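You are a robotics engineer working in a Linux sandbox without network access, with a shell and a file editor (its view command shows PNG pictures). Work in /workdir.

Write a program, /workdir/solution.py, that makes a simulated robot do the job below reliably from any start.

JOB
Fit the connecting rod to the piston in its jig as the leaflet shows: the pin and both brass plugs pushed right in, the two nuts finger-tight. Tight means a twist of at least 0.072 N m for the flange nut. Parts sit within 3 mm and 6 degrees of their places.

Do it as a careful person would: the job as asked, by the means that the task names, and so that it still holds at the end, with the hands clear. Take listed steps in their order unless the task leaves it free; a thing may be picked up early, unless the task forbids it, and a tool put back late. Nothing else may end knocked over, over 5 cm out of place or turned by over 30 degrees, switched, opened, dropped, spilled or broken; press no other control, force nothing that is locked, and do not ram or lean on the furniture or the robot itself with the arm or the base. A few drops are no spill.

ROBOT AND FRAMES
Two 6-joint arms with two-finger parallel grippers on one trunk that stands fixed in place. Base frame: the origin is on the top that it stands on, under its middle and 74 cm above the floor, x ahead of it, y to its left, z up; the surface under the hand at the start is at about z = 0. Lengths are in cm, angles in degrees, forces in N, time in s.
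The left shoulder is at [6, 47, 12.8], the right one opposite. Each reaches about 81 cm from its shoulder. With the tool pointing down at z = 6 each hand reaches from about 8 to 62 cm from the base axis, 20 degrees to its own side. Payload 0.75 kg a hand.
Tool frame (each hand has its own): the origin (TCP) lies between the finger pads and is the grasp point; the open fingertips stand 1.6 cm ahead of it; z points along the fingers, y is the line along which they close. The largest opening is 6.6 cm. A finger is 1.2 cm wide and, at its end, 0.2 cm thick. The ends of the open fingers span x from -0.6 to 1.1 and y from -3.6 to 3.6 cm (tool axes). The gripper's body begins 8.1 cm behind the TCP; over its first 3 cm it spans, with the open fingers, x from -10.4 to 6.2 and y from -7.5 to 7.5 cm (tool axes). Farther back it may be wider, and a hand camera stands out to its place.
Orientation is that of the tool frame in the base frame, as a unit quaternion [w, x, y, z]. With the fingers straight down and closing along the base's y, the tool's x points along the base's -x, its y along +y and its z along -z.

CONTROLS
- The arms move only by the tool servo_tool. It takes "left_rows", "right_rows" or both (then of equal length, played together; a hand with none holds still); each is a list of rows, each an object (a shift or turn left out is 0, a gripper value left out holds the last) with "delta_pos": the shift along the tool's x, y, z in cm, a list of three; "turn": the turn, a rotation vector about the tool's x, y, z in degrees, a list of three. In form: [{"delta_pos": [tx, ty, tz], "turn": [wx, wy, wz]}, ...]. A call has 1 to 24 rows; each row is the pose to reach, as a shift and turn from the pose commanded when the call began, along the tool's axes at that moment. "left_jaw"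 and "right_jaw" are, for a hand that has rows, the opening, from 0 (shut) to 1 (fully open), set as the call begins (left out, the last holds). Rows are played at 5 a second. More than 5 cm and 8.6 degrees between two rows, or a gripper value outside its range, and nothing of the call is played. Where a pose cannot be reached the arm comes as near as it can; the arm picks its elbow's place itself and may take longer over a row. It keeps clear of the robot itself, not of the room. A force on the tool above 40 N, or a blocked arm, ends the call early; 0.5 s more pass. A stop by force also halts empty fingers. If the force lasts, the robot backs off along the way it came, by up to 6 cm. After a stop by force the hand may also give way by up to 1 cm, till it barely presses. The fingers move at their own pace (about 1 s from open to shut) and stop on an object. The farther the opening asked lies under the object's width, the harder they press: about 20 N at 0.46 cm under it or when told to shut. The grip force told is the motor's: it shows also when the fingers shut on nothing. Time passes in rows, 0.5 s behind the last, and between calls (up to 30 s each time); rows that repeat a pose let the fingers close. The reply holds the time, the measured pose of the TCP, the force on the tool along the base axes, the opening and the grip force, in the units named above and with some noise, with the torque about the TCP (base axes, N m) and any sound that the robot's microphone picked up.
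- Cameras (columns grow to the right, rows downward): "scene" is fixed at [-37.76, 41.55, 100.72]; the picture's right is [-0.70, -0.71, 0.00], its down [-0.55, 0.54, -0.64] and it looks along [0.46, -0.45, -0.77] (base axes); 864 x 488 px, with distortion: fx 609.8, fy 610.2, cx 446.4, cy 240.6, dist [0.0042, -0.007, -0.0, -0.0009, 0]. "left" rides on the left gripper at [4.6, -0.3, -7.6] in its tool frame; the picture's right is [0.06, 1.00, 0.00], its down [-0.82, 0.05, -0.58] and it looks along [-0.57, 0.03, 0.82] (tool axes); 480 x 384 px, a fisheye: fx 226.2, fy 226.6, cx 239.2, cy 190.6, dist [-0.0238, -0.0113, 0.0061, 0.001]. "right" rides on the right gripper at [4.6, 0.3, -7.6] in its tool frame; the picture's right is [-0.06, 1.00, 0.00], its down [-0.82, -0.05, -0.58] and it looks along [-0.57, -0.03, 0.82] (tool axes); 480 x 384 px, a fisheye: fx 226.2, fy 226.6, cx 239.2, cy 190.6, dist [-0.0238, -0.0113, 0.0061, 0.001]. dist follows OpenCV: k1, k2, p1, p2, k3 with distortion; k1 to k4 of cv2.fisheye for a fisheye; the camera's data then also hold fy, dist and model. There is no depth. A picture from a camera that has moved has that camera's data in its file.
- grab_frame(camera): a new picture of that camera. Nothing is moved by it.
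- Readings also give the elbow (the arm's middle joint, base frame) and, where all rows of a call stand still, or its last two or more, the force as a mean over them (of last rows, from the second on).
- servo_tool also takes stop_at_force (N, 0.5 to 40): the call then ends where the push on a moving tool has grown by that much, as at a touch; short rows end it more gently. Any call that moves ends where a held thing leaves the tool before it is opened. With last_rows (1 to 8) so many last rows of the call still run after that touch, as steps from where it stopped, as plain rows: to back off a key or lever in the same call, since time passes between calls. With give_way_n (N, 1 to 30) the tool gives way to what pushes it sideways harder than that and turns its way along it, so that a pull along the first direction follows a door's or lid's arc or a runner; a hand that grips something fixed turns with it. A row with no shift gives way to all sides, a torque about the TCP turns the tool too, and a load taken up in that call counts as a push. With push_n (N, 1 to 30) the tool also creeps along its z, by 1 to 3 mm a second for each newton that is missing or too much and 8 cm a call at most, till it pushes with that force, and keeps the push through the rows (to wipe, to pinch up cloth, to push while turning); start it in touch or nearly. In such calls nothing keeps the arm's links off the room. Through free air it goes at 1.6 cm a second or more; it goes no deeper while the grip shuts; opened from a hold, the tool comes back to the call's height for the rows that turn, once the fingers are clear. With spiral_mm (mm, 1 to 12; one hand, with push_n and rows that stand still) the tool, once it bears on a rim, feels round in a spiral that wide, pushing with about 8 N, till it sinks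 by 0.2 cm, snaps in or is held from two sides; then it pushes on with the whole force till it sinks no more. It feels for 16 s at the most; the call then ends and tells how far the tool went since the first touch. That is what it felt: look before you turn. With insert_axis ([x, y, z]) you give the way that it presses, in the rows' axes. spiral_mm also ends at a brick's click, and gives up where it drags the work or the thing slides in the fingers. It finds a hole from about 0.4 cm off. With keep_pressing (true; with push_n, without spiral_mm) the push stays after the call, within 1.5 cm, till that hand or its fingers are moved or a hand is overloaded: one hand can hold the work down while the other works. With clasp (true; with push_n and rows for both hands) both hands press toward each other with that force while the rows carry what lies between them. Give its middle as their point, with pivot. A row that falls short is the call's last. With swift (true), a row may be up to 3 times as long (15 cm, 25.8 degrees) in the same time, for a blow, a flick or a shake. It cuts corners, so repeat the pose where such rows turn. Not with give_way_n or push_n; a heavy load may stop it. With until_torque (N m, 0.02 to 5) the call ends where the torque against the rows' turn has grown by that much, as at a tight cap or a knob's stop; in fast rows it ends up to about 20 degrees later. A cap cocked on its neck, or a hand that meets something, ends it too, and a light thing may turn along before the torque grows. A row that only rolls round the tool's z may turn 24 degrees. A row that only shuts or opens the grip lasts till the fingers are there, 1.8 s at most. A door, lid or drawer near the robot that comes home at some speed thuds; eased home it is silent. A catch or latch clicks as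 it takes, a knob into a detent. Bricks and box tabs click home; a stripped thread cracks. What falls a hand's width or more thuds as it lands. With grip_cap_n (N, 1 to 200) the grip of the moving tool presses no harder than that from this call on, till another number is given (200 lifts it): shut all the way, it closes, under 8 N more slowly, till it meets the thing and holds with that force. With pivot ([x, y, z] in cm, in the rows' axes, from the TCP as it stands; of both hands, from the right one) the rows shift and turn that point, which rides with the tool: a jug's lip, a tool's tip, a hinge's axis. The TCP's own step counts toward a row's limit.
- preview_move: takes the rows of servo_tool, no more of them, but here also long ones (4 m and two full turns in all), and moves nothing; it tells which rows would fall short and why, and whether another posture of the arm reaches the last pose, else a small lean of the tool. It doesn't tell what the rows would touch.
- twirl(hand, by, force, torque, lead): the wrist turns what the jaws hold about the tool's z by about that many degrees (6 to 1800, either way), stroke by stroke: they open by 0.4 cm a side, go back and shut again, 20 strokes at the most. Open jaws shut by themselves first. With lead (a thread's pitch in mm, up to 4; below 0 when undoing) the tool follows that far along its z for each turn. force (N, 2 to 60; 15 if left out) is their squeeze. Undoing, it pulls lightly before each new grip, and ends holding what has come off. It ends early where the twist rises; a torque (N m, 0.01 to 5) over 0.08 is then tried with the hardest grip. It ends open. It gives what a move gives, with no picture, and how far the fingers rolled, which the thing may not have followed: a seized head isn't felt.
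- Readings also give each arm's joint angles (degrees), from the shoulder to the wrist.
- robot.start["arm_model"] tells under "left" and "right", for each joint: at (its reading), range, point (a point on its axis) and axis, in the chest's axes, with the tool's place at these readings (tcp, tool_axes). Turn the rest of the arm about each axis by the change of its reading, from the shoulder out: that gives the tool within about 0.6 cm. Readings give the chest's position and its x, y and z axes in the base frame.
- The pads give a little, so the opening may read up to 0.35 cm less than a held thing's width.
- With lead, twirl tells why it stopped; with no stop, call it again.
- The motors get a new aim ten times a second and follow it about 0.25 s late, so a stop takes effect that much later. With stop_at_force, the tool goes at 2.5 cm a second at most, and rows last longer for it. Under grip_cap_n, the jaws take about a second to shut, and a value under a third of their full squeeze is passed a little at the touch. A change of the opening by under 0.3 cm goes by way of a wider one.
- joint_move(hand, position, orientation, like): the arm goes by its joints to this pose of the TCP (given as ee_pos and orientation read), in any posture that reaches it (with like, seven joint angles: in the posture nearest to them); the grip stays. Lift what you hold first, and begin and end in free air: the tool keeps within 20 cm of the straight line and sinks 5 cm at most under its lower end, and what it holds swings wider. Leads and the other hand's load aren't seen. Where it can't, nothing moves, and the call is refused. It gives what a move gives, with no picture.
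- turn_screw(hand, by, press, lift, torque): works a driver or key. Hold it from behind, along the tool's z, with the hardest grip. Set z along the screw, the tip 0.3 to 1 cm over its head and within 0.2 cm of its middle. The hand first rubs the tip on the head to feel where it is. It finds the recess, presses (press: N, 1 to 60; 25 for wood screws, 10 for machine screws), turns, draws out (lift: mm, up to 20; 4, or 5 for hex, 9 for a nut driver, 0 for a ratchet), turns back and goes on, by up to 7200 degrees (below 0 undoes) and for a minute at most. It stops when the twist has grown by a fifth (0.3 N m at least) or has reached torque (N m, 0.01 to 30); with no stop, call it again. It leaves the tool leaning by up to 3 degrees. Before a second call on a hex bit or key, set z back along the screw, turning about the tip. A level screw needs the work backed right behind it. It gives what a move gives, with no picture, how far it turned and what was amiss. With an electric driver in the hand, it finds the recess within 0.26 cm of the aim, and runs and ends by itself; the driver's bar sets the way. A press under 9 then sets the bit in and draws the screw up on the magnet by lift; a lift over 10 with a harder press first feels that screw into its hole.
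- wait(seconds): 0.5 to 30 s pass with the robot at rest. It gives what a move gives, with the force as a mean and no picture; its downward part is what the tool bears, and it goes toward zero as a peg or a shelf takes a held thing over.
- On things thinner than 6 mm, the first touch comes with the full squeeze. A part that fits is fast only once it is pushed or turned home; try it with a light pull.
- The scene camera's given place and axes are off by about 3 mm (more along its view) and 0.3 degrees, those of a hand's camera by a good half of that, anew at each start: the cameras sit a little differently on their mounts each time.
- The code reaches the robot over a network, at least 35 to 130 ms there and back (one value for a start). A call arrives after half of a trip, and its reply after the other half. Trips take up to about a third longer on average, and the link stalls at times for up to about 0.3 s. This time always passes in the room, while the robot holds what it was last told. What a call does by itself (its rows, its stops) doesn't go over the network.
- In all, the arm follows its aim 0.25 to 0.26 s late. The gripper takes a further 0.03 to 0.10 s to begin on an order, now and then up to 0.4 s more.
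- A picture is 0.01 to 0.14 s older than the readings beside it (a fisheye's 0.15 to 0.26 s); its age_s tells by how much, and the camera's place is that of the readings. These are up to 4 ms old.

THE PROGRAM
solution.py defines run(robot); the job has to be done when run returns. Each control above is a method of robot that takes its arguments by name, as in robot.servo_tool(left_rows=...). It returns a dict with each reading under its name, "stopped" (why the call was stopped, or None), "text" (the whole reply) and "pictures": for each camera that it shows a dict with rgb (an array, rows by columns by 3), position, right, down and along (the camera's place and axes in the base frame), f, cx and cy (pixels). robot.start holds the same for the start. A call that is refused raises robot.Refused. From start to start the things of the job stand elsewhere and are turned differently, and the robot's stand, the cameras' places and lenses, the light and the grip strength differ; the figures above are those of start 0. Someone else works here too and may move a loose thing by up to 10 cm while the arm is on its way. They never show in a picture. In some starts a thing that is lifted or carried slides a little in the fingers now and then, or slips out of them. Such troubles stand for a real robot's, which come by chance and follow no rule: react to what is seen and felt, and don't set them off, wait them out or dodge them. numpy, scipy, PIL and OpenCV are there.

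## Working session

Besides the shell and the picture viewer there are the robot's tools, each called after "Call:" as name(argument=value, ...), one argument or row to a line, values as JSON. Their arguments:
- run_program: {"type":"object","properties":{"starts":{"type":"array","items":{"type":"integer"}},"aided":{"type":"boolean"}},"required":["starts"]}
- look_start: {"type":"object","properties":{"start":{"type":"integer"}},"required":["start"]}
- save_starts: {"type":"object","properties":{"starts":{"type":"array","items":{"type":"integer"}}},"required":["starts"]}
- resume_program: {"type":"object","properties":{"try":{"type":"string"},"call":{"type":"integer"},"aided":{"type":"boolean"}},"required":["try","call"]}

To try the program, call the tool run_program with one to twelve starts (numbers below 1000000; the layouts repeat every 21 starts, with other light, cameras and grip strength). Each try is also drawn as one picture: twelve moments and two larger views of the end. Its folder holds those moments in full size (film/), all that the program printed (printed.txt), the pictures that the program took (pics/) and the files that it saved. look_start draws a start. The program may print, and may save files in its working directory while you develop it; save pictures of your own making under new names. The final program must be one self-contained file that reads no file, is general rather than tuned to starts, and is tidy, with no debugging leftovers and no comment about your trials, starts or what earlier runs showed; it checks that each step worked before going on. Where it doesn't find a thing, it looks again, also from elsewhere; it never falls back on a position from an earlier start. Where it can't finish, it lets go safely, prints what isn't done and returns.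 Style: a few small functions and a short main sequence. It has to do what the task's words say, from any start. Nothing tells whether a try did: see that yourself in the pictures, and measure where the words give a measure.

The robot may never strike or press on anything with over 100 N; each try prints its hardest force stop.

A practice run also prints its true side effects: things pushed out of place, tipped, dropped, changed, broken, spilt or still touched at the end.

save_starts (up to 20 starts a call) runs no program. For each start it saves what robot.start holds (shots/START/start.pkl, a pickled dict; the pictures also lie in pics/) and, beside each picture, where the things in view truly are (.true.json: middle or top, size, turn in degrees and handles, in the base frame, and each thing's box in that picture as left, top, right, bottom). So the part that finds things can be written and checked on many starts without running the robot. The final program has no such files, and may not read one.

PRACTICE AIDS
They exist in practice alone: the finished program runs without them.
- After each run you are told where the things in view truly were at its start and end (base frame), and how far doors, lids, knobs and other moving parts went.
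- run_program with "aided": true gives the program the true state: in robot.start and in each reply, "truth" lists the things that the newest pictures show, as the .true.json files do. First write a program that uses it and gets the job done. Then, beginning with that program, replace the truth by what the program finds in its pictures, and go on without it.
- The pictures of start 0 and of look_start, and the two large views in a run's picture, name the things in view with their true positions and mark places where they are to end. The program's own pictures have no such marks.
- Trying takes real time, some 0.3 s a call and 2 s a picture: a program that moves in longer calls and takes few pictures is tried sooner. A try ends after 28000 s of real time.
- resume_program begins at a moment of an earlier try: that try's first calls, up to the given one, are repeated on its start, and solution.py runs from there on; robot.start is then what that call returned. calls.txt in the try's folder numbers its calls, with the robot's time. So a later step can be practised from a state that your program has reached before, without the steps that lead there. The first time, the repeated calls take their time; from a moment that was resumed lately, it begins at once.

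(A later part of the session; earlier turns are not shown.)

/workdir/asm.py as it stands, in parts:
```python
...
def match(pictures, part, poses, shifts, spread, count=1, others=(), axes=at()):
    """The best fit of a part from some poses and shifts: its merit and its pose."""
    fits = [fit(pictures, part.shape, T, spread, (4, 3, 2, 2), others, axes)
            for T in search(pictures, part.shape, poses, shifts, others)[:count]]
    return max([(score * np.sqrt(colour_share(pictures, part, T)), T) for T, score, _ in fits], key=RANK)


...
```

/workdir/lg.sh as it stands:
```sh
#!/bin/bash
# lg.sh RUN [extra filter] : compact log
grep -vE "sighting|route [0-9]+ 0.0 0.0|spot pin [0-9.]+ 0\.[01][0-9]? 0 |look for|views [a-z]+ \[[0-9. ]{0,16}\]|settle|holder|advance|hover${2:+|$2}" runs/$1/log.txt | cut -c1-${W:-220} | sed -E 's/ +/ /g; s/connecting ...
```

```bash
cd /workdir && grep -h "pushed" runs/034_start1*/log.txt runs/033*/log.txt | sed -E 's/ +/ /g' | python -c "
import sys,re,ast,numpy as np
for l in sys.stdin:
    m=re.match(r'\[(\d+) \d+s\] pushed (\w+) (\d) (\S+) (\S+) TRUE (\[.*?\)\]) (\[.*?\]) (\[\(.*\)\])$',l.strip())
    if not m: continue
    try: P=ast.literal_eval(m[6]); ps=ast.literal_eval(l[l.rindex('[('):].strip())
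    except Exception as e: continue
    c=np.array(ps[0][0]); d=[round(p[0][1]-c[1],1) for p in P if abs(p[0][2]-7.2)<.3]
    print(m[1],m[2],m[3],m[4],m[5],d,end=' | ')
" | fold -w 220
```

```text
184 pin 0 0.18 4.52 [np.float64(2.5)] | 201 pin 1 0.23 2.59 [np.float64(0.7)] | 259 plug 0 0.29 3.13 [np.float64(2.1)] | 270 plug 1 0.28 2.97 [np.float64(1.7)] | 413 plug 0 0.34 3.37 [np.float64(2.3), np.float64(-2.4)] |
 425 plug 1 0.3 2.75 [np.float64(2.3), np.float64(-1.7)] | 428 plug 0 0.33 3.34 [np.float64(2.3), np.float64(-1.7)] | 440 plug 1 0.22 2.98 [np.float64(1.6), np.float64(-2.0)] | 130 pin 0 0.18 4.24 [np.float64(-2.3)] | 14
5 pin 1 0.2 2.56 [np.float64(-0.7)] | 191 plug 0 0.28 3.15 [np.float64(-2.1)] | 202 plug 1 0.26 3.0 [np.float64(-1.7)] | 358 plug 0 0.31 3.34 [np.float64(2.2), np.float64(-1.8)] | 368 plug 1 0.29 2.96 [np.float64(1.7), n
p.float64(-1.9)] | 371 plug 0 0.27 3.04 [np.float64(1.7), np.float64(-1.9)] | 382 plug 1 0.26 3.01 [np.float64(1.8), np.float64(-1.7)] | 191 pin 0 0.28 4.42 [np.float64(2.5)] | 205 pin 1 0.28 2.57 [np.float64(0.7)] | 328
 plug 0 0.34 2.94 [np.float64(2.0)] | 338 plug 1 0.33 3.02 [np.float64(1.8)] | 454 plug 0 0.32 3.27 [np.float64(2.2), np.float64(-2.2)] | 464 plug 1 0.32 2.98 [np.float64(2.2), np.float64(-1.8)] | 467 plug 0 0.37 3.24 [n
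p.float64(2.2), np.float64(-1.8)] | 477 plug 1 0.35 3.01 [np.float64(1.8), np.float64(-1.8)] | 168 pin 0 0.25 4.16 [np.float64(2.2)] | 182 pin 1 0.21 2.56 [np.float64(0.7)] | 218 plug 0 0.07 3.0 [] | 228 plug 1 0.07 3.0 
[] | 314 plug 0 0.32 3.15 [np.float64(2.1)] | 325 plug 1 0.3 2.79 [np.float64(1.7)] | 223 pin 0 0.23 4.31 [np.float64(2.3)] | 239 pin 1 0.26 2.54 [np.float64(0.7)] | 275 plug 0 0.31 3.13 [np.float64(2.1)] | 285 plug 1 0.
34 3.02 [np.float64(1.8)] | 382 plug 0 0.33 3.32 [np.float64(-2.3), np.float64(2.2)] | 393 plug 1 0.31 2.98 [np.float64(-1.7), np.float64(2.2)] | 396 plug 0 0.33 3.29 [np.float64(-1.7), np.float64(2.2)] | 406 plug 1 0.37
 3.0 [np.float64(-1.8), np.float64(1.8)] | 143 pin 0 0.12 4.3 [np.float64(-2.4)] | 157 pin 1 0.14 2.48 [np.float64(-0.6)] | 194 plug 0 0.24 3.03 [np.float64(-1.9)] | 204 plug 1 0.22 3.03 [np.float64(-1.8)] | 277 plug 0 0
.32 3.07 [np.float64(-2.1), np.float64(2.0)] | 288 plug 1 0.3 2.94 [np.float64(-2.1), np.float64(1.7)] | 291 plug 0 0.24 3.12 [np.float64(-2.1), np.float64(1.7)] | 302 plug 1 0.19 3.01 [np.float64(-1.7), np.float64(1.9)]
 | 114 pin 0 0.21 4.34 [np.float64(-2.4)] | 129 pin 1 0.19 2.58 [np.float64(-0.7)] | 172 plug 0 0.27 3.25 [np.float64(-2.4)] | 183 plug 1 0.24 2.76 [np.float64(-1.6)] | 223 plug 0 0.31 3.28 [np.float64(-2.3), np.float64(
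2.3)] | 235 plug 1 0.26 2.97 [np.float64(-2.3), np.float64(1.5)] | 238 plug 0 0.3 3.32 [np.float64(-2.3), np.float64(1.5)] | 248 plug 1 0.29 2.83 [np.float64(-1.8), np.float64(1.8)] | 185 pin 0 0.16 4.37 [np.float64(-2.5
)] | 200 pin 1 0.26 2.57 [np.float64(-0.7)] | 285 plug 0 0.29 3.31 [np.float64(-2.2)] | 296 plug 1 0.28 3.02 [np.float64(-1.7)] | 331 plug 0 0.3 3.31 [np.float64(-1.8), np.float64(2.2)] | 343 plug 1 0.2 2.57 [np.float64(
-2.0), np.float64(1.6)] | 346 plug 0 0.29 3.05 [np.float64(-2.0), np.float64(1.6)] | 357 plug 1 0.26 3.0 [np.float64(-1.7), np.float64(1.9)] | 113 pin 0 0.18 4.27 [np.float64(-2.3)] | 127 pin 1 0.21 2.53 [np.float64(-0.7
)] | 166 plug 0 0.31 3.09 [np.float64(-2.1)] | 176 plug 1 0.28 2.98 [np.float64(-1.8)] | 254 plug 0 0.31 3.1 [np.float64(2.0), np.float64(-1.8)] | 267 plug 1 0.26 2.98 [np.float64(1.6), np.float64(-2.0)] | 270 plug 0 0.2
7 3.01 [np.float64(1.6), np.float64(-2.0)] | 281 plug 1 0.26 2.94 [np.float64(1.9), np.float64(-1.7)] | 156 pin 0 0.2 4.32 [np.float64(2.4)] | 171 pin 1 0.26 2.58 [np.float64(0.7)] | 249 plug 0 0.3 3.01 [np.float64(2.1)]
 | 261 plug 1 0.31 2.64 [np.float64(1.6)] | 
```

```bash
cd /workdir && for s in 10 11 12 13 14 15 16 17 18 19; do echo -n "$s: "; grep -E "inserted (pin|plug)" runs/034_start$s/log.txt | sed -E 's/ +/ /g' | awk '{printf "%s %s %s%s | ", $4,$5,$6,$7}'; echo; done; grep -n -B22 -m3 "inserted pin" runs/034_start17/log.txt | sed -E 's/ +/ /g' | cut -c1-200 | tail -62
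```

```text
10: pin 1.52 (0,0) | pin 2.2 (0,0) | pin 1.5 (0.13,0) | pin 0.01 (-0.13,0) | plug 0.45 (0,0) | plug 0.04 (0,0) | plug 0.03 (0,0) | plug -0.01 (0,0) | plug 0.5 (0,0) | plug 0.46 (0,0) | plug 0.43 (0.13,0) | 
11: pin -0.01 (0,0) | plug 0.14 (0,0) | plug 0.01 (0,0) | plug 0.05 (0,0) | plug 0.51 (0,0) | plug 0.37 (0,0) | 
12: pin 0.02 (0,0) | pin -0.01 (0,0) | plug 0.03 (0,0) | plug 0.62 (0,0) | plug 0.09 (0,0) | plug -0.01 (0,0) | plug 0.11 (0,0) | 
13: pin 2.21 (0,0) | pin 0.05 (0,0) | plug 0.39 (0,0) | plug -0.01 (0,0) | plug 0.17 (0,0) | 
14: pin -0.02 (0,0) | pin 2.14 (0,0) | pin 2.23 (0,0) | pin 2.46 (0.13,0) | pin -0.03 (-0.13,0) | plug 0.17 (0,0) | plug 0.0 (0,0) | plug 0.63 (0,0) | plug 0.71 (0,0) | plug 0.64 (0.13,0) | plug 0.4 (-0.13,0) | 
15: pin 2.16 (0,0) | pin 2.26 (0,0) | pin 2.36 (0.13,0) | pin 0.02 (-0.13,0) | plug 0.09 (0,0) | plug 0.06 (0,0) | plug 0.04 (0,0) | 
16: pin -0.02 (0,0) | plug 0.37 (0,0) | plug 0.22 (0,0) | 
17: pin -0.02 (0,0) | pin 2.22 (0,0) | pin 2.31 (0,0) | pin 2.39 (0.13,0) | pin 0.18 (-0.13,0) | plug -0.02 (0,0) | plug 0.72 (0,0) | plug 0.37 (0,0) | plug 0.18 (0,0) | 
18: pin -0.01 (0,0) | plug 0.06 (0,0) | plug -0.12 (0,0) | plug 0.2 (0,0) | 
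19: pin 0.03 (0,0) | pin -0.01 (0,0) | plug 0.56 (0,0) | plug 0.51 (0,0) | plug 0.57 (0.13,0) | plug 0.14 (-0.13,0) | 
101-[91 174s] choose pin 12.48 ('left', 2, array([32. , -4.5, 0.8, 0. , 0. , 90. ]))
102-[91 174s] route 15 0.0 0.0
103-[93 181s] last look pin 0.3 [-0.08 -0.01 0.02] [-0.34 -0.04 -0.29] TRUE [([2.8, 28.3, 0.8], 94.0, 0)]
104-[94 184s] settle [-0.53 0. 0.09] [ 0.89 -0.02 0.41]
105-[95 186s] settle [-0.02 -0.04 0.02] [ 0.08 -0.22 -0.08]
106-[96 187s] advance 0.55 [-0.03 -0.06 -1.62] [0.7, 0.1, 0.7]
107-[97 188s] advance 1.1 [-0.05 -0.12 -1.09] [0.2, -0.4, 1.3]
108-[98 190s] advance 1.65 [-0.04 -0.02 -0.56] [0.2, -0.7, 1.2]
109-[99 191s] advance 1.98 [-0.03 -0. -0.23] [1.2, -0.3, 1.3]
110-[100 192s] advance 2.12 [-0.02 -0. -0.14] [0.2, 0.2, 1.1]
111-[101 193s] advance 2.22 [-0.02 -0.02 0.02] [0.8, -0.2, 1.1]
112-[102 194s] gripped pin 1.51 [-0.06 0.02 -0.02 -0.04 -0.28 -0.59]
113-[104 196s] in hand pin 1.51 [ 0.41 -0.04 -0.03 -0.46 0.39 -0.07 0.09 -14.23] True TRUE [([2.8, 28.9, 5.7], 94.0, 1)]
114-[104 196s] route 31 0.0 0.0
115-[108 206s] in hand pin 1.51 [ 0.41 -0.05 0.05 -0.2 0.36 -0.5 0.65 -9.83] True TRUE [([32.6, -4.4, 2.9], -90.0, 0)]
116-[109 209s] settle [-0.18 -0.13 0.4 ] [-0.6 0.67 -0.09]
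117-[110 211s] settle [0.04 0.02 0.02] [-0.02 0.11 -0.1 ]
118-[111 213s] advance 0.55 [-0.02 0.09 -1.43] [0.2, 0.1, -0.2]
119-[112 214s] advance 1.1 [-0.02 0.02 -0.83] [-0.1, -0.4, 0.3]
120-[113 215s] advance 1.6 [-0.04 0.03 -0.37] [-0.3, -0.9, 0.5]
121-[114 216s] advance 1.82 [-0. -0.04 -0.19] [-0.1, -1.0, 1.1]
122-[115 217s] advance 1.94 [-0.01 -0.01 0.02] [-0.5, -0.2, 0.0]
123:[115 217s] inserted pin -0.02 (0, 0) [ 0.35 -0.02 -0.32] [ 0.01 -0.01 0.08] TRUE [([32.5, -4.5, 0.9], -90.0, 1)]
--
134-[129 256s] settle [-0.03 0.5 0.12] [ 0.16 -0.71 -0.78]
135-[130 258s] settle [-0.01 -0.05 0.05] [-0.17 0.31 0.04]
136-[131 259s] advance 0.55 [-0.08 0.36 -1.67] [-1.1, -1.9, 2.4]
137-[132 260s] advance 1.1 [-0.1 0.21 -1.14] [-0.9, -1.4, 1.3]
138-[133 262s] advance 1.65 [-0.08 0.05 -0.58] [-1.6, -1.6, 0.8]
139-[134 263s] advance 1.99 [ 0.03 0.06 -0.21] [-1.2, -2.9, 0.9]
140-[135 264s] advance 2.13 [-0.01 0.02 -0.1 ] [-1.4, -2.1, 0.4]
141-[136 265s] advance 2.23 [ 0. -0. -0.01] [-2.0, -1.4, 2.0]
142-[137 266s] gripped pin 1.52 [ 0.04 0.02 -0.03 -0.09 -0.06 0.38]
143-[139 268s] in hand pin 1.52 [ 0.42 0.04 0.01 -1. 0.39 -0.08 0.21 -1.56] True TRUE [([32.3, -4.6, 5.0], -90.0, 1)]
144-[139 268s] route 8 0.0 0.0
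145-[142 272s] in hand pin 1.52 [ 0.43 0.03 -0.05 0.44 0.44 -0.16 0.46 -3.91] True TRUE [([16.2, -7.1, 6.9], -90.0, 2)]
146-[142 272s] jig offset 0.47 [-0.05 0.2 -0.04] ERR [ 0. 0.06 -0.03]
147-[142 272s] piston 0.32 0.22 [([16.0, 0.0, 7.1], -90.0, 0)]
148-[143 275s] settle [-0.21 0.58 0.43] [-0.13 -0.94 -0.11]
149-[144 278s] settle [-0.07 -0.02 -0.02] [-0.27 0.1 -0.04]
150-[145 280s] settle [ 0.03 -0.04 -0.05] [0.12 0.14 0.02]
151-[146 282s] settle [0. 0.02 0.09] [-0.38 -0.43 0.49]
152-[147 285s] settle [ 0. 0.02 -0.02] [ 0.09 0.24 -0.31]
153-[148 286s] advance 0.55 [-0.01 2.85 0. ] [-0.2, -4.0, 0.1]
154-[149 287s] advance 1.1 [-0.04 2.29 0.01] [-0.6, -3.7, 0.2]
155-[150 288s] advance 1.65 [-0.07 2.22 0.1 ] [-3.2, -16.4, 7.7]
156:[150 288s] inserted pin 2.22 (0, 0) [-5.06 -0.05 -0.08] [-4.57 -0.06 -0.09] TRUE [([16.1, -4.6, 7.1], -90.0, 2)]
157-[153 291s] in hand pin 1.52 [ 0.43 0.01 -0.05 -1.81 0.44 0.01 -0.05 -1.9 ] True TRUE [([16.0, -6.5, 6.9], -90.0, 2)]
158-[153 291s] jig offset 0.48 [-0.12 0.26 -0.02] ERR [ 0.04 -0.06 -0.01]
159-[153 291s] piston 0.33 -0.46 [([16.0, 0.0, 7.1], -91.0, 0)]
160-[154 294s] settle [-0.24 0.6 0.38] [-0.59 -0.74 0.08]
161-[155 296s] settle [-0.02 -0.01 0.05] [-0. -0.1 -0.08]
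162-[156 298s] advance 0.55 [-0.05 2.83 0.06] [-1.3, -3.1, -1.2]
163-[157 299s] advance 1.1 [-0.06 2.31 -0.01] [-0.6, -9.4, 2.3]
164:[157 299s] inserted pin 2.31 (0, 0) [-5.1 -0.08 -0.02] [-4.65 -0.09 0.02] TRUE [([16.0, -4.6, 7.2], -91.0, 2)]
```

```bash
cd /workdir && ./lg.sh 034_start18 "route|views" | sed -n '/STEP rod cap/,/STEP nut/p' | cut -c1-200; ./lg.sh 034_start18 "route|views|stroke" | sed -n '/STEP nut/,$p' | cut -c1-200
```

```text
[399 748s] === STEP rod cap
[406 764s] spot rod cap 0.4 0.31 0 [32.61 17.54 0. 0.37 0.01 49.46]
[406 764s] choose rod cap 19.47 ('left', 4, array([ 28.5, -15. , 0. , 0. , 0. , -30. ]))
[409 775s] last look rod cap 0.43 [ 0.07 -0.07 -0.08] [-0.38 -0.16 -0.32] TRUE [([31.9, 17.6, 1.1], -130.0, 0)]
[418 788s] gripped rod cap 1.9 [-0.03 -0.04 0.01 0.15 0.25 0.35]
[420 790s] in hand rod cap 1.9 [ 0.56 0.02 -0.05 -1.17 0.55 0.03 -0.07 -1.81] True TRUE [([31.5, 17.9, 5.2], -131.0, 2)]
[423 797s] in hand rod cap 1.9 [ 0.57 -0.02 0.03 0.39 0.57 -0.02 0.03 0.39] True TRUE [([28.1, -14.7, 2.8], -30.0, 1)]
[430 808s] inserted rod cap -0.11 (0, 0) [-0.08 -0.07 0.48] [-0.11 0.14 -0.01] TRUE [([27.8, -14.8, 1.2], -31.0, 1)]
[439 832s] spot rod cap 0.44 0.28 0 [ 28.25 -14.79 2.23 46.48 169.37 -2.28]
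[439 832s] choose rod cap 26.63 ('right', 10, array([ 33.1 , -25.5 , 3.5 , -69.28, -69.28, 69.28]))
[442 843s] last look rod cap 0.39 [0.03 0.05 0.01] [-0.03 0.21 0.31] TRUE [([27.8, -14.8, 1.1], -30.0, 0)]
[451 856s] gripped rod cap 1.88 [-0. -0.07 -0.14 0.55 -0.31 -0.06]
[453 858s] in hand rod cap 1.88 [ 0.5 0.1 -0.09 0.59 0.5 0.1 -0.09 0.64] True TRUE [([27.5, -15.3, 5.3], -30.0, 4)]
[456 865s] in hand rod cap 1.87 [ 0.51 0.01 -0. 0.68 0.51 0. 0.01 0.55] True TRUE [([31.8, -25.2, 6.2], 90.0, 90)]
[463 876s] inserted rod cap -0.04 (0, 0) [-0.07 1.98 1.99] [-0.06 -0.06 0.03] TRUE [([31.6, -25.6, 3.6], 89.0, 92)]
[471 894s] spot rod cap 0.13 0.15 0 [ 19.45 -35.38 1.17 49.83 79.68 -50.09]
[471 894s] spot rod cap 1 0.21 0 [ 30.79 -25.56 3.5 69.34 69.93 69.42]
[480 933s] spot rod cap 0.24 0.1 0 [ 13.22 -9.06 3.49 47.86 -94.84 -94.87]
[480 933s] spot rod cap 0.2 0.1 0 [10.62 -8.09 3.97 73.98 60.7 60.98]
[480 933s] spot rod cap 0.2 0.09 0 [ 11.39 -11.61 4.01 48.78 -94.08 -93.97]
[480 933s] spot rod cap 0.17 0.12 0 [ -0.89 -21.37 2.36 -158.95 31.79 1.69]
[480 933s] spot rod cap 1 0.09 0 [ 1.88 -19.09 3.2 24.66 113.8 113.21]
[488 968s] spot rod cap 0.2 0.1 0 [ -0.9 -21.59 2.91 -32.49 -174.35 -29.96]
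[488 968s] spot rod cap 0.15 0.14 0 [ 0.11 -21.03 3.39 32.69 -107.59 -108.8 ]
[488 968s] spot rod cap 0.14 0.1 0 [ 0.41 -25.11 2.88 -84.24 132. -1.98]
[488 968s] spot rod cap 0.13 0.12 0 [ 1.36 -23.33 1.25 101.74 70.57 -73.08]
[488 968s] spot rod cap 1 0.1 0 [ 0.41 -25.11 2.88 -84.24 132. -1.98]
[496 1002s] spot rod cap 0.19 0.08 0 [ -2.57 -48.15 3.54 83.96 38.15 37.84]
[496 1002s] spot rod cap 0.17 0.06 0 [ 0.53 -46.72 3.7 85.29 -33.25 -33.59]
[496 1002s] spot rod cap 0.16 0.07 0 [ -2.48 -50.1 3.85 38.38 103.75 103.41]
[496 1002s] spot rod cap 0.13 0.08 0 [ -2.72 -46.61 1.93 101.6 40.94 -101.63]
[496 1002s] spot rod cap 1 0.02 0 [ 6.79 -59.56 3.22 3.29 125.05 126.44]
[496 1002s] choose rod cap 10.0 ('right', 5, array([-13.5, -18.5, 0. , 0. , 0. , 0. ]))
[499 1023s] last look rod cap 0.32 [-0.06 -0.06 -0.01] [-0.4 0.41 -0.86] TRUE [([31.5, -25.6, 3.5], 89.0, 90)]
[507 1035s] gripped rod cap 1.87 [-0.01 0.01 0.05 0.03 -0.3 0.07]
[509 1037s] in hand rod cap 1.87 [ 0.57 -0.04 0.05 -0.08 0.58 -0.06 0.07 -0.1 ] True TRUE [([30.9, -26.0, 7.9], 90.0, 92)]
[513 1048s] in hand rod cap 1.87 [ 0.57 0. 0.01 0.04 0.57 -0.01 0.03 0.01] True TRUE [([-13.5, -18.5, 3.1], 180.0, 1)]
[525 1063s] inserted rod cap 0.1 (0, 0) [-0.34 1.15 1.46] [-0.34 0.37 0.2 ] TRUE [([-14.2, -18.2, 1.1], -180.0, 0)]
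[534 1086s] spot rod cap 0.36 0.39 0 [ -13.7 -18.17 0.14 -0.51 0.03 -179.67]
[534 1086s] choose rod cap 0.05 ('right', 0, False)
[537 1097s] last look rod cap 0.43 [-0.06 -0.08 -0.07] [ 0.33 -0.09 -0.16] TRUE [([-14.2, -18.2, 1.1], -180.0, 0)]
[545 1109s] gripped rod cap 1.88 [ 0.05 -0.01 -0.09 0.05 0.21 0.06]
[547 1111s] in hand rod cap 1.88 [ 0.57 -0.03 -0.05 1.4 0.58 -0.03 -0.05 1.33] True TRUE [([-13.8, -18.8, 5.4], -180.0, 2)]
[550 1118s] in hand rod cap 1.88 [ 0.57 0.01 0.05 -1.62 0.53 0.13 -0.18 1.75] True TRUE [([14.2, -9.7, 22.3], 91.0, 1)]
[550 1118s] jig offset 0.72 [-0.09 0.02 0.04] ERR [-0.01 -0.05 -0.02]
[562 1137s] inserted rod cap 0.03 (0, 0) [-0.06 0.61 1.74] [-0.07 0.09 0.84] TRUE [([13.9, -10.0, 19.2], 90.0, 1)]
[568 1147s] examine rod cap 0.37 [ 0.06 -0.03 0.32 -2.95 -0.18 0.23] TRUE [([14.0, -10.0, 18.6], 90.0, 3)]
[568 1147s] CHECKPOINT 7 cpu 194.88
[572 1155s] examine rod 0.25 [ 0.02 0.05 0.16 0.16 -0.13 0.52] TRUE [([14.0, -10.0, 13.3], -90.0, 0)]
[572 1155s] === STEP nut
[572 1155s] === STEP nut
[579 1177s] spot nut 0.54 0.4 0.25 [23.82 6.98 0.03 0.06 0.03 52.59]
[579 1177s] choose nut 5.77 ('right', 0, False)
[583 1191s] last look nut 0.41 [-0.34 0.11 0. ] [-0.04 0.23 0.17] TRUE [([21.6, 10.4, 0.5], -45.0, 0), ([23.1, 7.0, 0.5], -96.0, 0)]
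[594 1210s] gripped nut 1.22 [ 0.08 -0.06 0.01 -0.05 0.04 0.12]
[596 1211s] in hand nut 1.22 [ 0.47 -0.06 -0.02 -1.21 0.47 -0.09 -0.02 -3.97] True TRUE [([21.6, 10.4, 0.5], -45.0, 0), ([22.9, 6.4, 3.7], -97.0, 3)]
[599 1218s] in hand nut 1.21 [ 0.5 0.02 -0.01 -0.16 0.5 0.04 -0.01 1.41] True TRUE [([21.6, 10.4, 0.5], -45.0, 0), ([11.7, -9.7, 21.6], 1.0, 2)]
[599 1218s] jig offset 0.59 [-0.06 0. 0.08] ERR [-0.08 -0.03 -0.06]
[609 1236s] inserted nut -0.03 (0, 0) [ 0.34 -0.02 0.98] [ 0.02 -0.03 0.72] TRUE [([21.6, 10.4, 0.5], -45.0, 0), ([11.5, -10.0, 20.7], 1.0, 0)]
[649 1324s] !! servo_tool ['stopped in row 5 (right hand): the torque grew by the amount asked; the commanded pose is now the measured one']
[660 1344s] !! servo_tool ['stopped in row 10 (right hand): the torque grew by the amount asked; the commanded pose is now the measured one']
[660 1344s] tightened True 12.94 1.21 1.21 [0.01, -0.04, -0.05] [-0.08, -0.09, -0.04]
[666 1352s] examine nut 0.43 [ 0.04 -0.02 0.16 -2.97 -3.86 0.76] TRUE [([21.6, 10.4, 0.5], -45.0, 0), ([11.4, -10.0, 20.0], 141.0, 0)]
[666 1352s] CHECKPOINT 8 cpu 204.46
[670 1359s] examine rod 0.21 [-0.05 0.05 0.14 0.02 -0.04 0.07] TRUE [([14.0, -10.0, 13.3], -90.0, 0)]
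[670 1359s] === STEP nut
[677 1380s] spot nut 0.5 0.41 0.25 [22.32 10.35 0.04 -0.07 0.14 42.8 ]
[677 1380s] choose nut 10.0 ('left', 0, array([18. , 2.5, 0. , 0. , 0. , 0. ]))
[680 1395s] last look nut 0.37 [ 0. 0.03 -0.01] [-0.09 0.06 -0.89] TRUE [([21.6, 10.4, 0.5], -45.0, 0), ([11.4, -10.0, 20.0], 141.0, 0)]
[689 1408s] gripped nut 1.21 [ 0.05 0.01 -0.03 -0.17 0.22 0.08]
[691 1410s] in hand nut 1.21 [ 0.53 -0.08 0.06 -1.96 0.53 -0.08 0.02 -3.31] True TRUE [([21.4, 10.9, 4.8], -47.0, 2), ([11.4, -10.0, 20.0], 141.0, 0)]
[694 1413s] in hand nut 1.21 [ 0.51 -0.01 0.01 0.07 0.51 -0.05 0.09 0.35] True TRUE [([17.8, 2.8, 2.8], -89.0, 1), ([11.4, -10.0, 20.0], 141.0, 0)]
[701 1424s] inserted nut 0.02 (0, 0) [0.38 0.01 0.45] [0.14 0.02 0.12] TRUE [([17.3, 2.5, 0.7], -89.0, 1), ([11.4, -10.0, 20.0], 141.0, 0)]
[709 1438s] spot nut 0.5 0.38 0.25 [ 17.82 2.74 0.06 -0.21 0.08 -120.05]
[709 1438s] choose nut 0.0 ('right', 0, False)
[714 1454s] last look nut 0.43 [-0.34 0.04 -0.01] [ 0.25 0.27 -0.02] TRUE [([17.1, 2.7, 0.5], -90.0, 0), ([11.4, -10.0, 20.0], 141.0, 0)]
[723 1467s] gripped nut 1.21 [ 0.05 0.06 0.02 -0.3 0.05 0.2 ]
[725 1469s] in hand nut 1.21 [ 0.51 -0.09 -0.02 -0.9 0.51 -0.31 0.34 -4.71] True TRUE [([16.9, 2.1, 4.1], -89.0, 3), ([11.4, -10.0, 20.0], 141.0, 0)]
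[728 1473s] in hand nut 1.21 [ 0.43 0.01 0.01 0.33 0.42 -0.11 0.25 -0.16] True TRUE [([16.6, -9.8, 21.8], -89.0, 1), ([11.4, -10.0, 20.0], 141.0, 0)]
[728 1473s] jig offset 0.63 [-0.04 0.06 0.05] ERR [-0.05 -0.06 -0.04]
[737 1491s] inserted nut 0.05 (0, 0) [0.33 0.03 1.11] [0.07 0.03 0.8 ] TRUE [([16.6, -10.0, 20.8], -90.0, 1), ([11.4, -10.0, 20.0], 141.0, 0)]
[773 1567s] !! servo_tool ['stopped in row 7 (right hand): the torque grew by the amount asked; the commanded pose is now the measured one']
[784 1587s] tightened False 32.12 1.23 1.23 [-0.07, 0.04, -0.01] [0.13, 0.02, 0.07]
[790 1597s] examine nut 0.43 [ 0.06 0.07 0.28 1.3 -1.18 -1.12] TRUE [([16.5, -10.0, 20.1], -123.0, 0), ([11.4, -10.0, 20.0], 142.0, 0)]
[810 1635s] !! servo_tool ['stopped in row 3 (right hand): the torque grew by the amount asked; the commanded pose is now the measured one']
[821 1650s] !! servo_tool ['stopped in row 3 (right hand): the torque grew by the amount asked; the commanded pose is now the measured one']
[821 1650s] tightened True 1.1 1.28 1.26 [0.02, -0.02, 0.01] [0.05, 0.0, 0.02]
[827 1660s] examine nut 0.45 [-0. -0.04 0.11 -1.34 -0.37 5.97] TRUE [([16.5, -10.0, 20.0], 131.0, 0), ([11.4, -10.0, 20.0], -143.0, 0)]
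[827 1660s] CHECKPOINT 9 cpu 223.22
[828 1664s] END
```

```bash
cd /workdir && for r in 029_start0 029_start4 029_start6 029_start8 029_start9 033_start3 034_start10 034_start11 034_start12 034_start14 034_start15 034_start16 034_start17 034_start18; do echo "== $r"; grep -E "examine (nut|rod cap)|tightened" runs/$r/log.txt | sed -E 's/ +/ /g' | cut -c1-190; done 2>/dev/null
```

```text
== 029_start0
[829 1771s] examine rod cap 0.34 [-0.04 0.09 0.02 -0.29 -0.42 0.09] TRUE [([16.0, -5.0, 18.3], -90.0, 0)]
== 029_start4
[834 1891s] examine rod cap 0.37 [-0.06 0.01 -0.05 -0.27 2.69 -0.3 ] TRUE [([11.0, 5.0, 18.3], -90.0, 0)]
[996 2242s] tightened True 4.48 1.22 1.22 [0.01, 0.0, -0.01] [0.03, -0.02, -0.09]
[1003 2253s] examine nut 0.35 [ 0.17 -0.14 -0.04 -8.59 -5.6 1.23] TRUE [([-7.7, -21.0, 0.5], 96.0, 0), ([8.5, 5.0, 19.9], 104.0, 0)]
== 029_start6
== 029_start8
== 029_start9
[442 913s] examine rod cap 0.39 [ 0.05 -0.05 0. 0.08 0.36 -0.57] TRUE [([16.0, 0.0, 18.3], -91.0, 0)]
[535 1114s] tightened True 3.34 1.26 1.26 [-0.05, 0.03, 0.0] [-0.16, 0.07, 0.01]
[541 1123s] examine nut 0.32 [ 0.05 0.09 -0.01 -2.46 1.45 -0.79] TRUE [([5.6, -19.4, 0.5], -69.0, 0), ([13.4, 0.0, 19.9], 131.0, 0)]
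[634 1318s] tightened True 5.41 1.21 1.2 [-0.07, -0.03, -0.03] [-0.09, -0.04, -0.06]
[640 1327s] examine nut 0.34 [ 0.14 0.08 0.04 -0.53 0.98 2.31] TRUE [([18.5, 0.0, 19.9], 74.0, 0), ([13.4, 0.0, 19.9], 131.0, 0)]
== 033_start3
== 034_start10
[643 1249s] examine rod cap 0.4 [-0.04 0.03 0.02 -0.12 2.48 -0.4 ] TRUE [([16.0, 5.0, 18.3], 91.0, 0)]
[776 1539s] tightened True 3.18 1.21 1.2 [0.02, 0.0, -0.08] [0.02, 0.07, -0.14]
[783 1550s] examine nut 0.41 [-0.05 -0.06 0.04 -4.1 0.52 1.62] TRUE [([5.8, -15.1, 0.5], -134.0, 0), ([13.4, 5.0, 19.9], 53.0, 0)]
[916 1832s] tightened True 3.06 1.21 1.2 [-0.05, 0.0, -0.1] [0.1, -0.02, -0.04]
[923 1843s] examine nut 0.42 [-0.06 0.01 0.07 -3.38 0.14 1.03] TRUE [([18.6, 5.0, 19.9], 38.0, 0), ([13.5, 5.0, 19.9], 53.0, 0)]
== 034_start11
[546 1034s] examine rod cap 0.36 [-0.03 0.1 -0.02 0.33 0.68 -0.35] TRUE [([19.0, -5.0, 18.3], 90.0, 0)]
[648 1226s] tightened True 2.79 1.24 1.24 [-0.05, -0.08, 0.04] [0.01, -0.06, -0.1]
[654 1236s] examine nut 0.41 [ 0.06 0.06 -0.01 2.18 0.95 -2.15] TRUE [([16.4, -5.0, 19.9], 136.0, 0), ([36.1, 26.2, 0.5], 150.0, 0)]
[771 1465s] tightened True 3.82 1.22 1.21 [-0.05, 0.0, -0.05] [-0.15, -0.03, -0.07]
[777 1474s] examine nut 0.38 [-0. 0.1 -0.01 1.31 1.52 -2.57] TRUE [([16.4, -5.0, 19.9], 135.0, 0), ([21.5, -5.0, 19.9], -110.0, 0)]
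== 034_start12
[721 1444s] examine rod cap 0.31 [-0.07 0.09 0.08 -0.86 0.04 -0.14] TRUE [([16.0, 0.0, 18.3], 90.0, 0)]
[810 1629s] tightened True 4.65 1.23 1.23 [-0.06, 0.0, -0.02] [-0.02, 0.02, -0.05]
[816 1639s] examine nut 0.32 [-0.11 0.07 0.09 1.06 -1.75 1.64] TRUE [([13.4, 0.0, 19.9], 109.0, 0), ([9.6, -29.6, 1.7], -12.0, 0)]
[1068 2149s] tightened True 1.71 1.19 1.19 [0.01, 0.0, 0.11] [-0.03, -0.02, -0.04]
[1074 2158s] examine nut 0.41 [-0.01 0.02 0.02 -1.25 0.14 0.28] TRUE [([13.5, 0.0, 19.9], 109.0, 0), ([18.6, 0.0, 19.9], 8.0, 0)]
== 034_start14
[557 1069s] examine rod cap 0.33 [ 0.01 0.13 -0.05 0.01 -1. 0.6 ] TRUE [([16.0, 0.0, 18.3], 90.0, 0)]
[639 1232s] tightened False 32.5 1.33 1.33 [-0.02, 0.06, 0.07] [0.05, 0.06, 0.09]
[645 1241s] examine nut 0.36 [-0.04 0.02 0.3 -2. 0.83 -1.61] TRUE [([13.5, 0.0, 20.2], 60.0, 0), ([14.9, -27.3, 0.5], 144.0, 180)]
[684 1318s] tightened True 7.23 1.22 1.2 [-0.05, -0.07, -0.06] [-0.07, -0.06, -0.07]
[690 1328s] examine nut 0.3 [ 0.01 0.09 -0. 1.7 -4.58 1.35] TRUE [([13.5, 0.0, 19.9], -113.0, 0), ([14.9, -27.3, 0.5], 144.0, 180)]
[853 1661s] tightened True 8.47 1.25 1.24 [0.03, -0.02, -0.04] [0.04, -0.08, -0.05]
[859 1670s] examine nut 0.38 [ 0.02 0.02 0.02 -2.28 2.87 0.31] TRUE [([13.5, 0.0, 19.9], -113.0, 0), ([18.6, 0.0, 19.9], 9.0, 0)]
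== 034_start15
[438 832s] examine rod cap 0.38 [-0.02 -0.12 -0.08 0.13 -0.09 0.24] TRUE [([14.0, 0.0, 18.3], -90.0, 0)]
[530 1030s] tightened True 3.23 1.23 1.22 [-0.11, -0.06, -0.08] [0.05, 0.07, -0.1]
[536 1041s] examine nut 0.4 [ 0.06 -0.01 -0.02 1.28 1.62 0.93] TRUE [([11.5, 0.0, 19.9], 47.0, 0), ([14.8, 32.3, 0.5], -4.0, 0)]
[639 1242s] tightened True 2.52 1.22 1.21 [-0.09, -0.13, -0.02] [0.04, 0.04, -0.13]
[645 1251s] examine nut 0.4 [ 0.07 -0.05 -0.01 0.37 2.18 -0.18] TRUE [([11.5, 0.0, 19.9], 47.0, 0), ([16.6, 0.0, 19.9], 47.0, 0)]
== 034_start16
[481 912s] examine rod cap 0.34 [ 0.01 -0. 0.06 0.34 1.49 -0.05] TRUE [([14.0, -10.0, 18.3], -90.0, 0)]
[606 1153s] tightened True 3.91 1.23 1.23 [0.05, 0.02, 0.03] [0.01, 0.05, -0.03]
[612 1161s] examine nut 0.41 [ 0.05 -0.04 0.1 0.29 1.33 -1.9 ] TRUE [([11.5, -10.0, 19.9], -89.0, 0), ([14.6, 2.5, 0.5], -150.0, 0)]
[708 1345s] tightened True 4.98 1.23 1.22 [0.04, 0.0, -0.04] [-0.03, -0.07, -0.08]
[714 1354s] examine nut 0.4 [-0.01 -0.01 0.05 0.12 1.24 -1.08] TRUE [([11.5, -10.0, 19.9], -89.0, 0), ([16.6, -10.0, 19.9], -169.0, 0)]
== 034_start17
[497 930s] examine rod cap 0.28 [-0.01 0.02 -0.01 -0.68 0.99 0.19] TRUE [([16.0, 0.0, 18.3], 89.0, 0)]
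[612 1178s] tightened True 2.42 1.22 1.22 [-0.05, 0.13, -0.05] [0.02, -0.01, -0.11]
[618 1189s] examine nut 0.32 [-0.11 -0.05 0.05 -2.44 0.12 1.87] TRUE [([13.5, 0.0, 19.9], -72.0, 0), ([3.1, -31.3, 0.5], -108.0, 0)]
[720 1381s] tightened True 4.58 1.23 1.22 [-0.03, 0.05, -0.07] [0.01, 0.08, 0.03]
[726 1390s] examine nut 0.33 [ 0.09 0.07 0.05 -0.34 1.92 3.99] TRUE [([13.4, 0.0, 19.9], -73.0, 0), ([18.5, 0.0, 19.9], -45.0, 0)]
== 034_start18
[568 1147s] examine rod cap 0.37 [ 0.06 -0.03 0.32 -2.95 -0.18 0.23] TRUE [([14.0, -10.0, 18.6], 90.0, 3)]
[660 1344s] tightened True 12.94 1.21 1.21 [0.01, -0.04, -0.05] [-0.08, -0.09, -0.04]
[666 1352s] examine nut 0.43 [ 0.04 -0.02 0.16 -2.97 -3.86 0.76] TRUE [([21.6, 10.4, 0.5], -45.0, 0), ([11.4, -10.0, 20.0], 141.0, 0)]
[784 1587s] tightened False 32.12 1.23 1.23 [-0.07, 0.04, -0.01] [0.13, 0.02, 0.07]
[790 1597s] examine nut 0.43 [ 0.06 0.07 0.28 1.3 -1.18 -1.12] TRUE [([16.5, -10.0, 20.1], -123.0, 0), ([11.4, -10.0, 20.0], 142.0, 0)]
[821 1650s] tightened True 1.1 1.28 1.26 [0.02, -0.02, 0.01] [0.05, 0.0, 0.02]
[827 1660s] examine nut 0.45 [-0. -0.04 0.11 -1.34 -0.37 5.97] TRUE [([16.5, -10.0, 20.0], 131.0, 0), ([11.4, -10.0, 20.0], -143.0, 0)]
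```

```bash
cd /workdir && python - <<'E'
import pickle
def kept(run):
    f=open(f'runs/{run}/keep.pkl','rb')
    while True:
        try: yield pickle.load(f)
        except EOFError: return
for run,lo in(('034_start18',315),('034_start17',720)):
  for n,kind,part,shots,load,fresh in kept(run):
    if n>=lo and kind=='examine': print(n,part,[(k[-5:],t['centre'],t['yaw'],t['tilt']) for k in('rod shell','setting mandrel','rod cap','flange nut') for t in fresh.get(k,[]) if t['centre'][2]>10])
E
grep -E "stroke|hover|tightened|!!" runs/034_start18/log.txt | sed -E 's/ +/ /g' | cut -c1-150 | grep -v hover; ls runs/034_start18/pics | tail -8
```

```text
320 rod shell [('shell', [14.0, -10.0, 16.4], -90.0, 3)]
324 connecting rod [('shell', [14.0, -10.0, 16.4], -90.0, 3)]
395 mandrel [('shell', [14.4, -9.9, 16.5], -90.0, 30), ('ndrel', [14.0, -10.0, 17.2], 90.0, 28)]
399 connecting rod [('shell', [14.4, -9.9, 16.5], -90.0, 30), ('ndrel', [14.0, -10.0, 17.2], 90.0, 28)]
568 rod cap [('shell', [14.3, -9.9, 16.5], -90.0, 30), ('ndrel', [14.0, -10.0, 17.2], 90.0, 28), ('d cap', [14.0, -10.0, 18.6], 90.0, 3)]
572 connecting rod [('shell', [14.3, -9.9, 16.5], -90.0, 30), ('ndrel', [14.0, -10.0, 17.2], 90.0, 28), ('d cap', [14.0, -10.0, 18.6], 90.0, 3)]
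666 nut [('shell', [14.3, -9.9, 16.5], -90.0, 30), ('ndrel', [14.0, -10.0, 17.2], 90.0, 29), ('d cap', [14.0, -10.0, 18.4], 90.0, 2), ('e nut', [11.4, -10.0, 20.0], 141.0, 0)]
670 connecting rod [('shell', [14.3, -9.9, 16.5], -90.0, 30), ('ndrel', [14.0, -10.0, 17.2], 90.0, 29), ('d cap', [14.0, -10.0, 18.4], 90.0, 2), ('e nut', [11.4, -10.0, 20.0], 141.0, 0)]
790 nut [('shell', [14.3, -9.9, 16.5], -90.0, 27), ('ndrel', [14.0, -10.0, 17.2], 90.0, 29), ('d cap', [14.0, -10.0, 18.4], 90.0, 2), ('e nut', [16.5, -10.0, 20.1], -123.0, 0), ('e nut', [11.4, -10.0, 20.0], 142.0, 0)]
827 nut [('shell', [14.2, -9.9, 16.5], -90.0, 23), ('ndrel', [14.0, -9.9, 17.2], 90.0, 28), ('d cap', [14.1, -10.0, 18.4], 89.0, 1), ('e nut', [16.5, -10.0, 20.0], 131.0, 0), ('e nut', [11.4, -10.0, 20.0], -143.0, 0)]
726 nut [('shell', [16.0, 0.0, 16.4], 90.0, 0), ('ndrel', [16.0, 0.0, 17.2], 90.0, 26), ('d cap', [16.0, 0.0, 18.3], 89.0, 0), ('e nut', [13.4, 0.0, 19.9], -73.0, 0), ('e nut', [18.5, 0.0, 19.9], -45.0, 0)]
[610 1239s] stroke -127.42 252.75 False 0.66 [ 0.2 -0.13 0.95] 1.22
[617 1253s] stroke -114.59 239.02 False 0.58 [ 0.16 -0.1 1.13] 1.21
[621 1263s] stroke -114.71 238.83 False 0.5 [ 0.07 -0.04 1.09] 1.21
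[627 1275s] stroke -115.05 239.36 False 0.41 [ 0.03 -0.06 0.79] 1.21
[631 1284s] stroke -115.11 239.51 False 0.33 [ 0.1 -0.07 0.78] 1.23
[635 1294s] stroke -114.9 239.08 False 0.25 [ 0.08 -0.05 0.75] 1.2
[639 1304s] stroke -114.94 239.0 False 0.16 [ 0.06 -0.04 0.75] 1.22
[645 1316s] stroke -115.1 239.68 False 0.08 [-0. 0.06 0.63] 1.19
[649 1324s] !! servo_tool ['stopped in row 5 (right hand): the torque grew by the amount asked; the commanded pose is now the measured one']
[649 1324s] stroke -114.72 74.89 True 0.05 [0.05 0.01 0.6 ] 1.22
[660 1344s] !! servo_tool ['stopped in row 10 (right hand): the torque grew by the amount asked; the commanded pose is now the measured one']
[660 1344s] tightened True 12.94 1.21 1.21 [0.01, -0.04, -0.05] [-0.08, -0.09, -0.04]
[738 1494s] stroke -104.39 229.2 False 0.67 [ 0.08 -0.11 0.98] 1.21
[747 1508s] stroke -115.34 239.76 False 0.59 [ 0.03 -0.01 1.3 ] 1.19
[753 1519s] stroke -114.95 239.61 False 0.5 [-0.02 0.06 0.89] 1.2
[757 1528s] stroke -114.87 239.12 False 0.42 [ 0.03 -0.02 0.81] 1.22
[761 1538s] stroke -114.85 239.27 False 0.34 [ 0.06 -0. 0.76] 1.18
[765 1548s] stroke -115.27 239.88 False 0.25 [-0. 0.02 0.73] 1.2
[769 1558s] stroke -115.09 239.45 False 0.17 [-0.02 0.02 0.7 ] 1.2
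[773 1567s] !! servo_tool ['stopped in row 7 (right hand): the torque grew by the amount asked; the commanded pose is now the measured one']
[773 1567s] stroke -115.08 131.98 True 0.13 [ 0.07 -0.02 0.71] 1.18
[784 1587s] tightened False 32.12 1.23 1.23 [-0.07, 0.04, -0.01] [0.13, 0.02, 0.07]
[796 1611s] stroke -104.71 229.15 False 0.2 [ 0.04 -0.04 0.59] 1.4
[803 1625s] stroke -115.35 240.23 False 0.11 [ 0.04 -0.1 0.69] 1.39
[810 1635s] !! servo_tool ['stopped in row 3 (right hand): the torque grew by the amount asked; the commanded pose is now the measured one']
[810 1635s] stroke -115.03 38.01 True 0.1 [ 1. -0.31 0.6 ] 0.0
[821 1650s] !! servo_tool ['stopped in row 3 (right hand): the torque grew by the amount asked; the commanded pose is now the measured one']
[821 1650s] tightened True 1.1 1.28 1.26 [0.02, -0.02, 0.01] [0.05, 0.0, 0.02]
850_right.json
850_right.png
852_right.json
852_right.png
888_right.json
888_right.png
890_right.json
890_right.png
```

```bash
cd /workdir && sed -n '/STEP rod shell/,/STEP rod cap/p' runs/034_start18/log.txt | grep -vE "route|views|look for" | sed -E 's/ +/ /g' | cut -c1-170 | awk '/in hand mandrel/{c++} c>=3 || /examine|inserted/' ; for s in 10 11 12 14 15 16 17; do grep -E "inserted mandrel" -B7 runs/034_start$s/log.txt | tail -8 | sed -E 's/ +/ /g' | cut -c1-150; echo; done | head -80
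```

```text
[314 589s] inserted rod shell 0.06 (0, 0) [-0.02 1.22 -0.67] [-0.01 -0. 0.56] TRUE [([14.1, -10.0, 17.0], -90.0, 3)]
[320 601s] examine rod shell 0.42 [ 0.02 0.04 0.06 -2.42 -0.34 -0.33] TRUE [([14.0, -10.0, 16.4], -90.0, 3)]
[324 609s] examine connecting rod 0.31 [0.02 0.02 0.1 0.05 0.43 0.03] TRUE [([14.0, -10.0, 13.3], -90.0, 0)]
[354 665s] inserted mandrel -0.04 (0, 0) [ 0.14 0.89 -1.01] [ 0.15 -0.12 0.06] TRUE [([27.9, -1.1, 1.8], 0.0, 8)]
[377 708s] in hand mandrel 2.74 [ 0.14 -0.05 0.04 0.04 0.22 -0.46 0.02 18.09] False TRUE [([27.6, 0.3, 5.2], 3.0, 72)]
[380 715s] in hand mandrel 2.74 [ 0.21 0.06 0.12 0.07 0.25 -0.59 -0.26 18. ] False TRUE [([13.3, -9.8, 19.9], 91.0, 54)]
[380 715s] jig offset 0.62 [-0.11 0.01 0.03] ERR [ 0.27 0.03 -0.01]
[381 718s] settle [-0.46 -0.08 -0.06] [-0.37 -0.82 -0.44]
[382 720s] settle [0.05 0.03 0.05] [ 0.03 -0.1 0.14]
[383 722s] advance 0.55 [ 0.08 0.02 -2.01] [0.9, 0.0, 1.8]
[384 723s] advance 1.1 [ 0.1 0.06 -1.4 ] [-0.5, 0.4, 0.8]
[385 724s] advance 1.65 [ 0.1 0.04 -0.97] [0.8, 0.3, 0.9]
[386 725s] advance 2.2 [ 0.1 0.03 -0.39] [1.1, -0.1, 2.0]
[387 726s] advance 2.43 [ 0.05 -0.02 -0.28] [2.2, 0.3, 2.7]
[388 727s] advance 2.6 [-0.02 -0.03 -0.13] [2.7, 0.7, 3.1]
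[389 728s] advance 2.7 [-0.06 -0.05 -0.03] [2.4, 1.3, 3.6]
[389 728s] inserted mandrel 0.03 (0, 0) [ 0.07 -0.42 -1.07] [ 0.05 -0.05 0.08] TRUE [([13.8, -9.9, 17.3], 91.0, 36)]
[395 740s] examine mandrel 0.4 [ -0.01 0.04 0.07 -13.72 -0.15 -0.18] TRUE [([14.0, -10.0, 17.2], 90.0, 28)]
[395 740s] CHECKPOINT 6 cpu 104.13
[399 748s] examine connecting rod 0.27 [ 0.01 0.08 0.18 0.26 -0.12 0.05] TRUE [([14.0, -10.0, 13.3], -90.0, 0)]
[399 748s] === STEP rod cap
[557 1088s] advance 1.1 [ 0.01 -0.09 -1.48] [0.2, -3.5, -0.4]
[558 1089s] advance 1.65 [-0.02 -0.04 -1.1 ] [-0.3, -3.8, 0.3]
[559 1090s] advance 2.2 [-0.08 -0.01 -0.58] [0.4, -3.4, 0.6]
[560 1092s] advance 2.55 [-0.08 -0.03 -0.34] [-0.5, -2.9, 1.0]
[561 1093s] advance 2.75 [-0.08 -0.05 -0.21] [-0.8, -2.0, 1.3]
[562 1094s] advance 2.88 [-0.06 -0.03 -0.09] [-0.7, -2.5, 2.0]
[563 1095s] advance 2.98 [-0.02 -0.04 -0.02] [-0.4, -2.9, 3.6]
[563 1095s] inserted mandrel 0.02 (0, 0) [ 0.04 0.52 -0.43] [ 0.06 -0.02 0.07] TRUE [([16.0, 5.0, 17.2], -89.0, 35)]

[457 870s] settle [ 0.01 -0.03 0.02] [-0.07 0.26 0.06]
[458 871s] advance 0.55 [ 0.07 0.06 -2. ] [1.7, 3.8, 0.5]
[459 872s] advance 1.1 [ 0.07 0.08 -1.43] [1.0, 3.6, 1.4]
[460 873s] advance 1.65 [ 0.07 0.03 -0.97] [1.5, 3.7, 0.7]
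[461 874s] advance 2.2 [ 0.03 0.01 -0.34] [1.2, 4.3, 0.5]
[462 875s] advance 2.41 [ 0.01 0.04 -0.21] [1.6, 4.3, 0.9]
[463 876s] advance 2.54 [ 0.04 0.1 -0.02] [0.8, 4.0, 0.8]
[463 876s] inserted mandrel 0.02 (0, 0) [-0.1 0.99 -0.33] [-0.11 0.03 0.07] TRUE [([19.0, -5.0, 17.2], -90.0, 18)]

[644 1309s] advance 1.1 [ 0.07 0.02 -1.43] [2.4, -5.0, 0.2]
[645 1310s] advance 1.65 [ 0.09 -0.06 -0.87] [2.1, -5.5, 1.2]
[646 1311s] advance 2.17 [ 0.1 -0.01 -0.53] [0.9, -5.4, 1.0]
[647 1312s] advance 2.49 [ 0.05 0.01 -0.26] [3.2, -5.1, 1.3]
[648 1314s] advance 2.64 [ 0.05 -0.01 -0.2 ] [2.2, -3.7, 1.8]
[649 1314s] advance 2.76 [ 0.04 -0. -0.15] [1.8, -4.7, 1.3]
[650 1315s] advance 2.86 [ 0.02 0. -0.04] [1.5, -6.1, 2.4]
[650 1315s] inserted mandrel 0.04 (0, 0) [ 0.01 0.68 -0.59] [0.01 0.03 0.09] TRUE [([16.0, 0.1, 17.2], 90.0, 1)]

[483 934s] advance 0.55 [-0.08 0.12 -1.95] [-0.3, 6.0, 1.8]
[484 935s] advance 1.1 [-0.09 0.14 -1.38] [2.0, 5.2, 0.3]
[485 936s] advance 1.65 [-0.13 0.05 -1.05] [0.4, 3.4, 0.2]
[486 938s] advance 2.2 [-0.09 0.06 -0.51] [0.7, 5.7, 1.5]
[487 939s] advance 2.5 [-0.04 0.06 -0.17] [-0.3, 6.8, 2.1]
[488 940s] advance 2.6 [-0.04 0.05 -0.09] [1.4, 4.6, 2.0]
[489 941s] advance 2.7 [-0.01 0.07 -0.03] [0.5, 7.4, 1.3]
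[489 941s] inserted mandrel 0.03 (0, 0) [-0.06 0.56 -0.31] [-0.08 -0.02 0.08] TRUE [([16.0, -0.1, 17.3], -91.0, 17)]

[378 710s] advance 1.65 [-0.04 -0.05 -0.8 ] [0.6, -5.1, 0.5]
[379 711s] advance 2.13 [-0.13 -0.01 -0.51] [1.0, -4.7, 0.3]
[380 712s] advance 2.44 [-0.12 -0. -0.22] [0.1, -5.1, 0.9]
[381 713s] advance 2.57 [-0.1 -0.01 -0.12] [-0.3, -5.4, 1.9]
[382 714s] advance 2.67 [-0.11 -0.01 -0.11] [0.2, -5.8, 0.5]
[383 715s] advance 2.77 [-0.09 -0.01 -0.08] [0.2, -4.2, 0.9]
[384 716s] advance 2.87 [-0.06 -0.01 -0.02] [-0.6, -5.0, 2.5]
[384 716s] inserted mandrel 0.02 (0, 0) [ 0.02 0.4 -0.63] [ 0.02 -0.06 0.07] TRUE [([14.1, 0.1, 17.2], -90.0, 124)]

[425 806s] advance 0.55 [-0.02 0.04 -1.92] [-0.6, 0.6, 0.9]
[426 807s] advance 1.1 [-0.06 0.02 -1.41] [-0.6, 0.0, 1.0]
[427 808s] advance 1.65 [-0.11 0.02 -0.84] [-0.1, 0.7, 1.0]
[428 810s] advance 2.15 [-0.12 0.01 -0.34] [0.3, 0.5, 0.1]
[429 810s] advance 2.36 [-0.05 0.01 -0.17] [-0.5, 0.4, 1.8]
[430 811s] advance 2.46 [-0.04 0.05 -0.08] [0.9, 0.3, 0.9]
[431 812s] advance 2.56 [-0.02 0.01 -0.03] [-0.5, -0.7, 1.4]
[431 812s] inserted mandrel 0.03 (0, 0) [-0.01 0.39 -0.54] [-0.02 -0.03 0.08] TRUE [([14.0, -10.0, 17.2], -90.0, 113)]

[442 832s] advance 0.55 [-0.01 -0. -2.1 ] [1.3, 5.5, 1.6]
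[443 833s] advance 1.1 [ 0.03 0.05 -1.5 ] [1.7, 6.4, 1.6]
[444 834s] advance 1.65 [ 0.02 0.07 -0.91] [1.7, 5.3, 1.5]
[445 835s] advance 2.2 [ 0.03 0.12 -0.4 ] [0.7, 5.3, 1.6]
[446 836s] advance 2.43 [ 0.03 0.05 -0.25] [0.6, 5.3, 1.2]
[447 837s] advance 2.58 [ 0.05 0.03 -0.19] [0.6, 5.3, 1.0]
[448 838s] advance 2.7 [-0. 0.11 -0.03] [2.3, 5.4, 1.9]
[448 838s] inserted mandrel 0.03 (0, 0) [-0.12 0.52 -0.85] [-0.11 -0. 0.08] TRUE [([16.0, -0.1, 17.2], 89.0, 39)]
```

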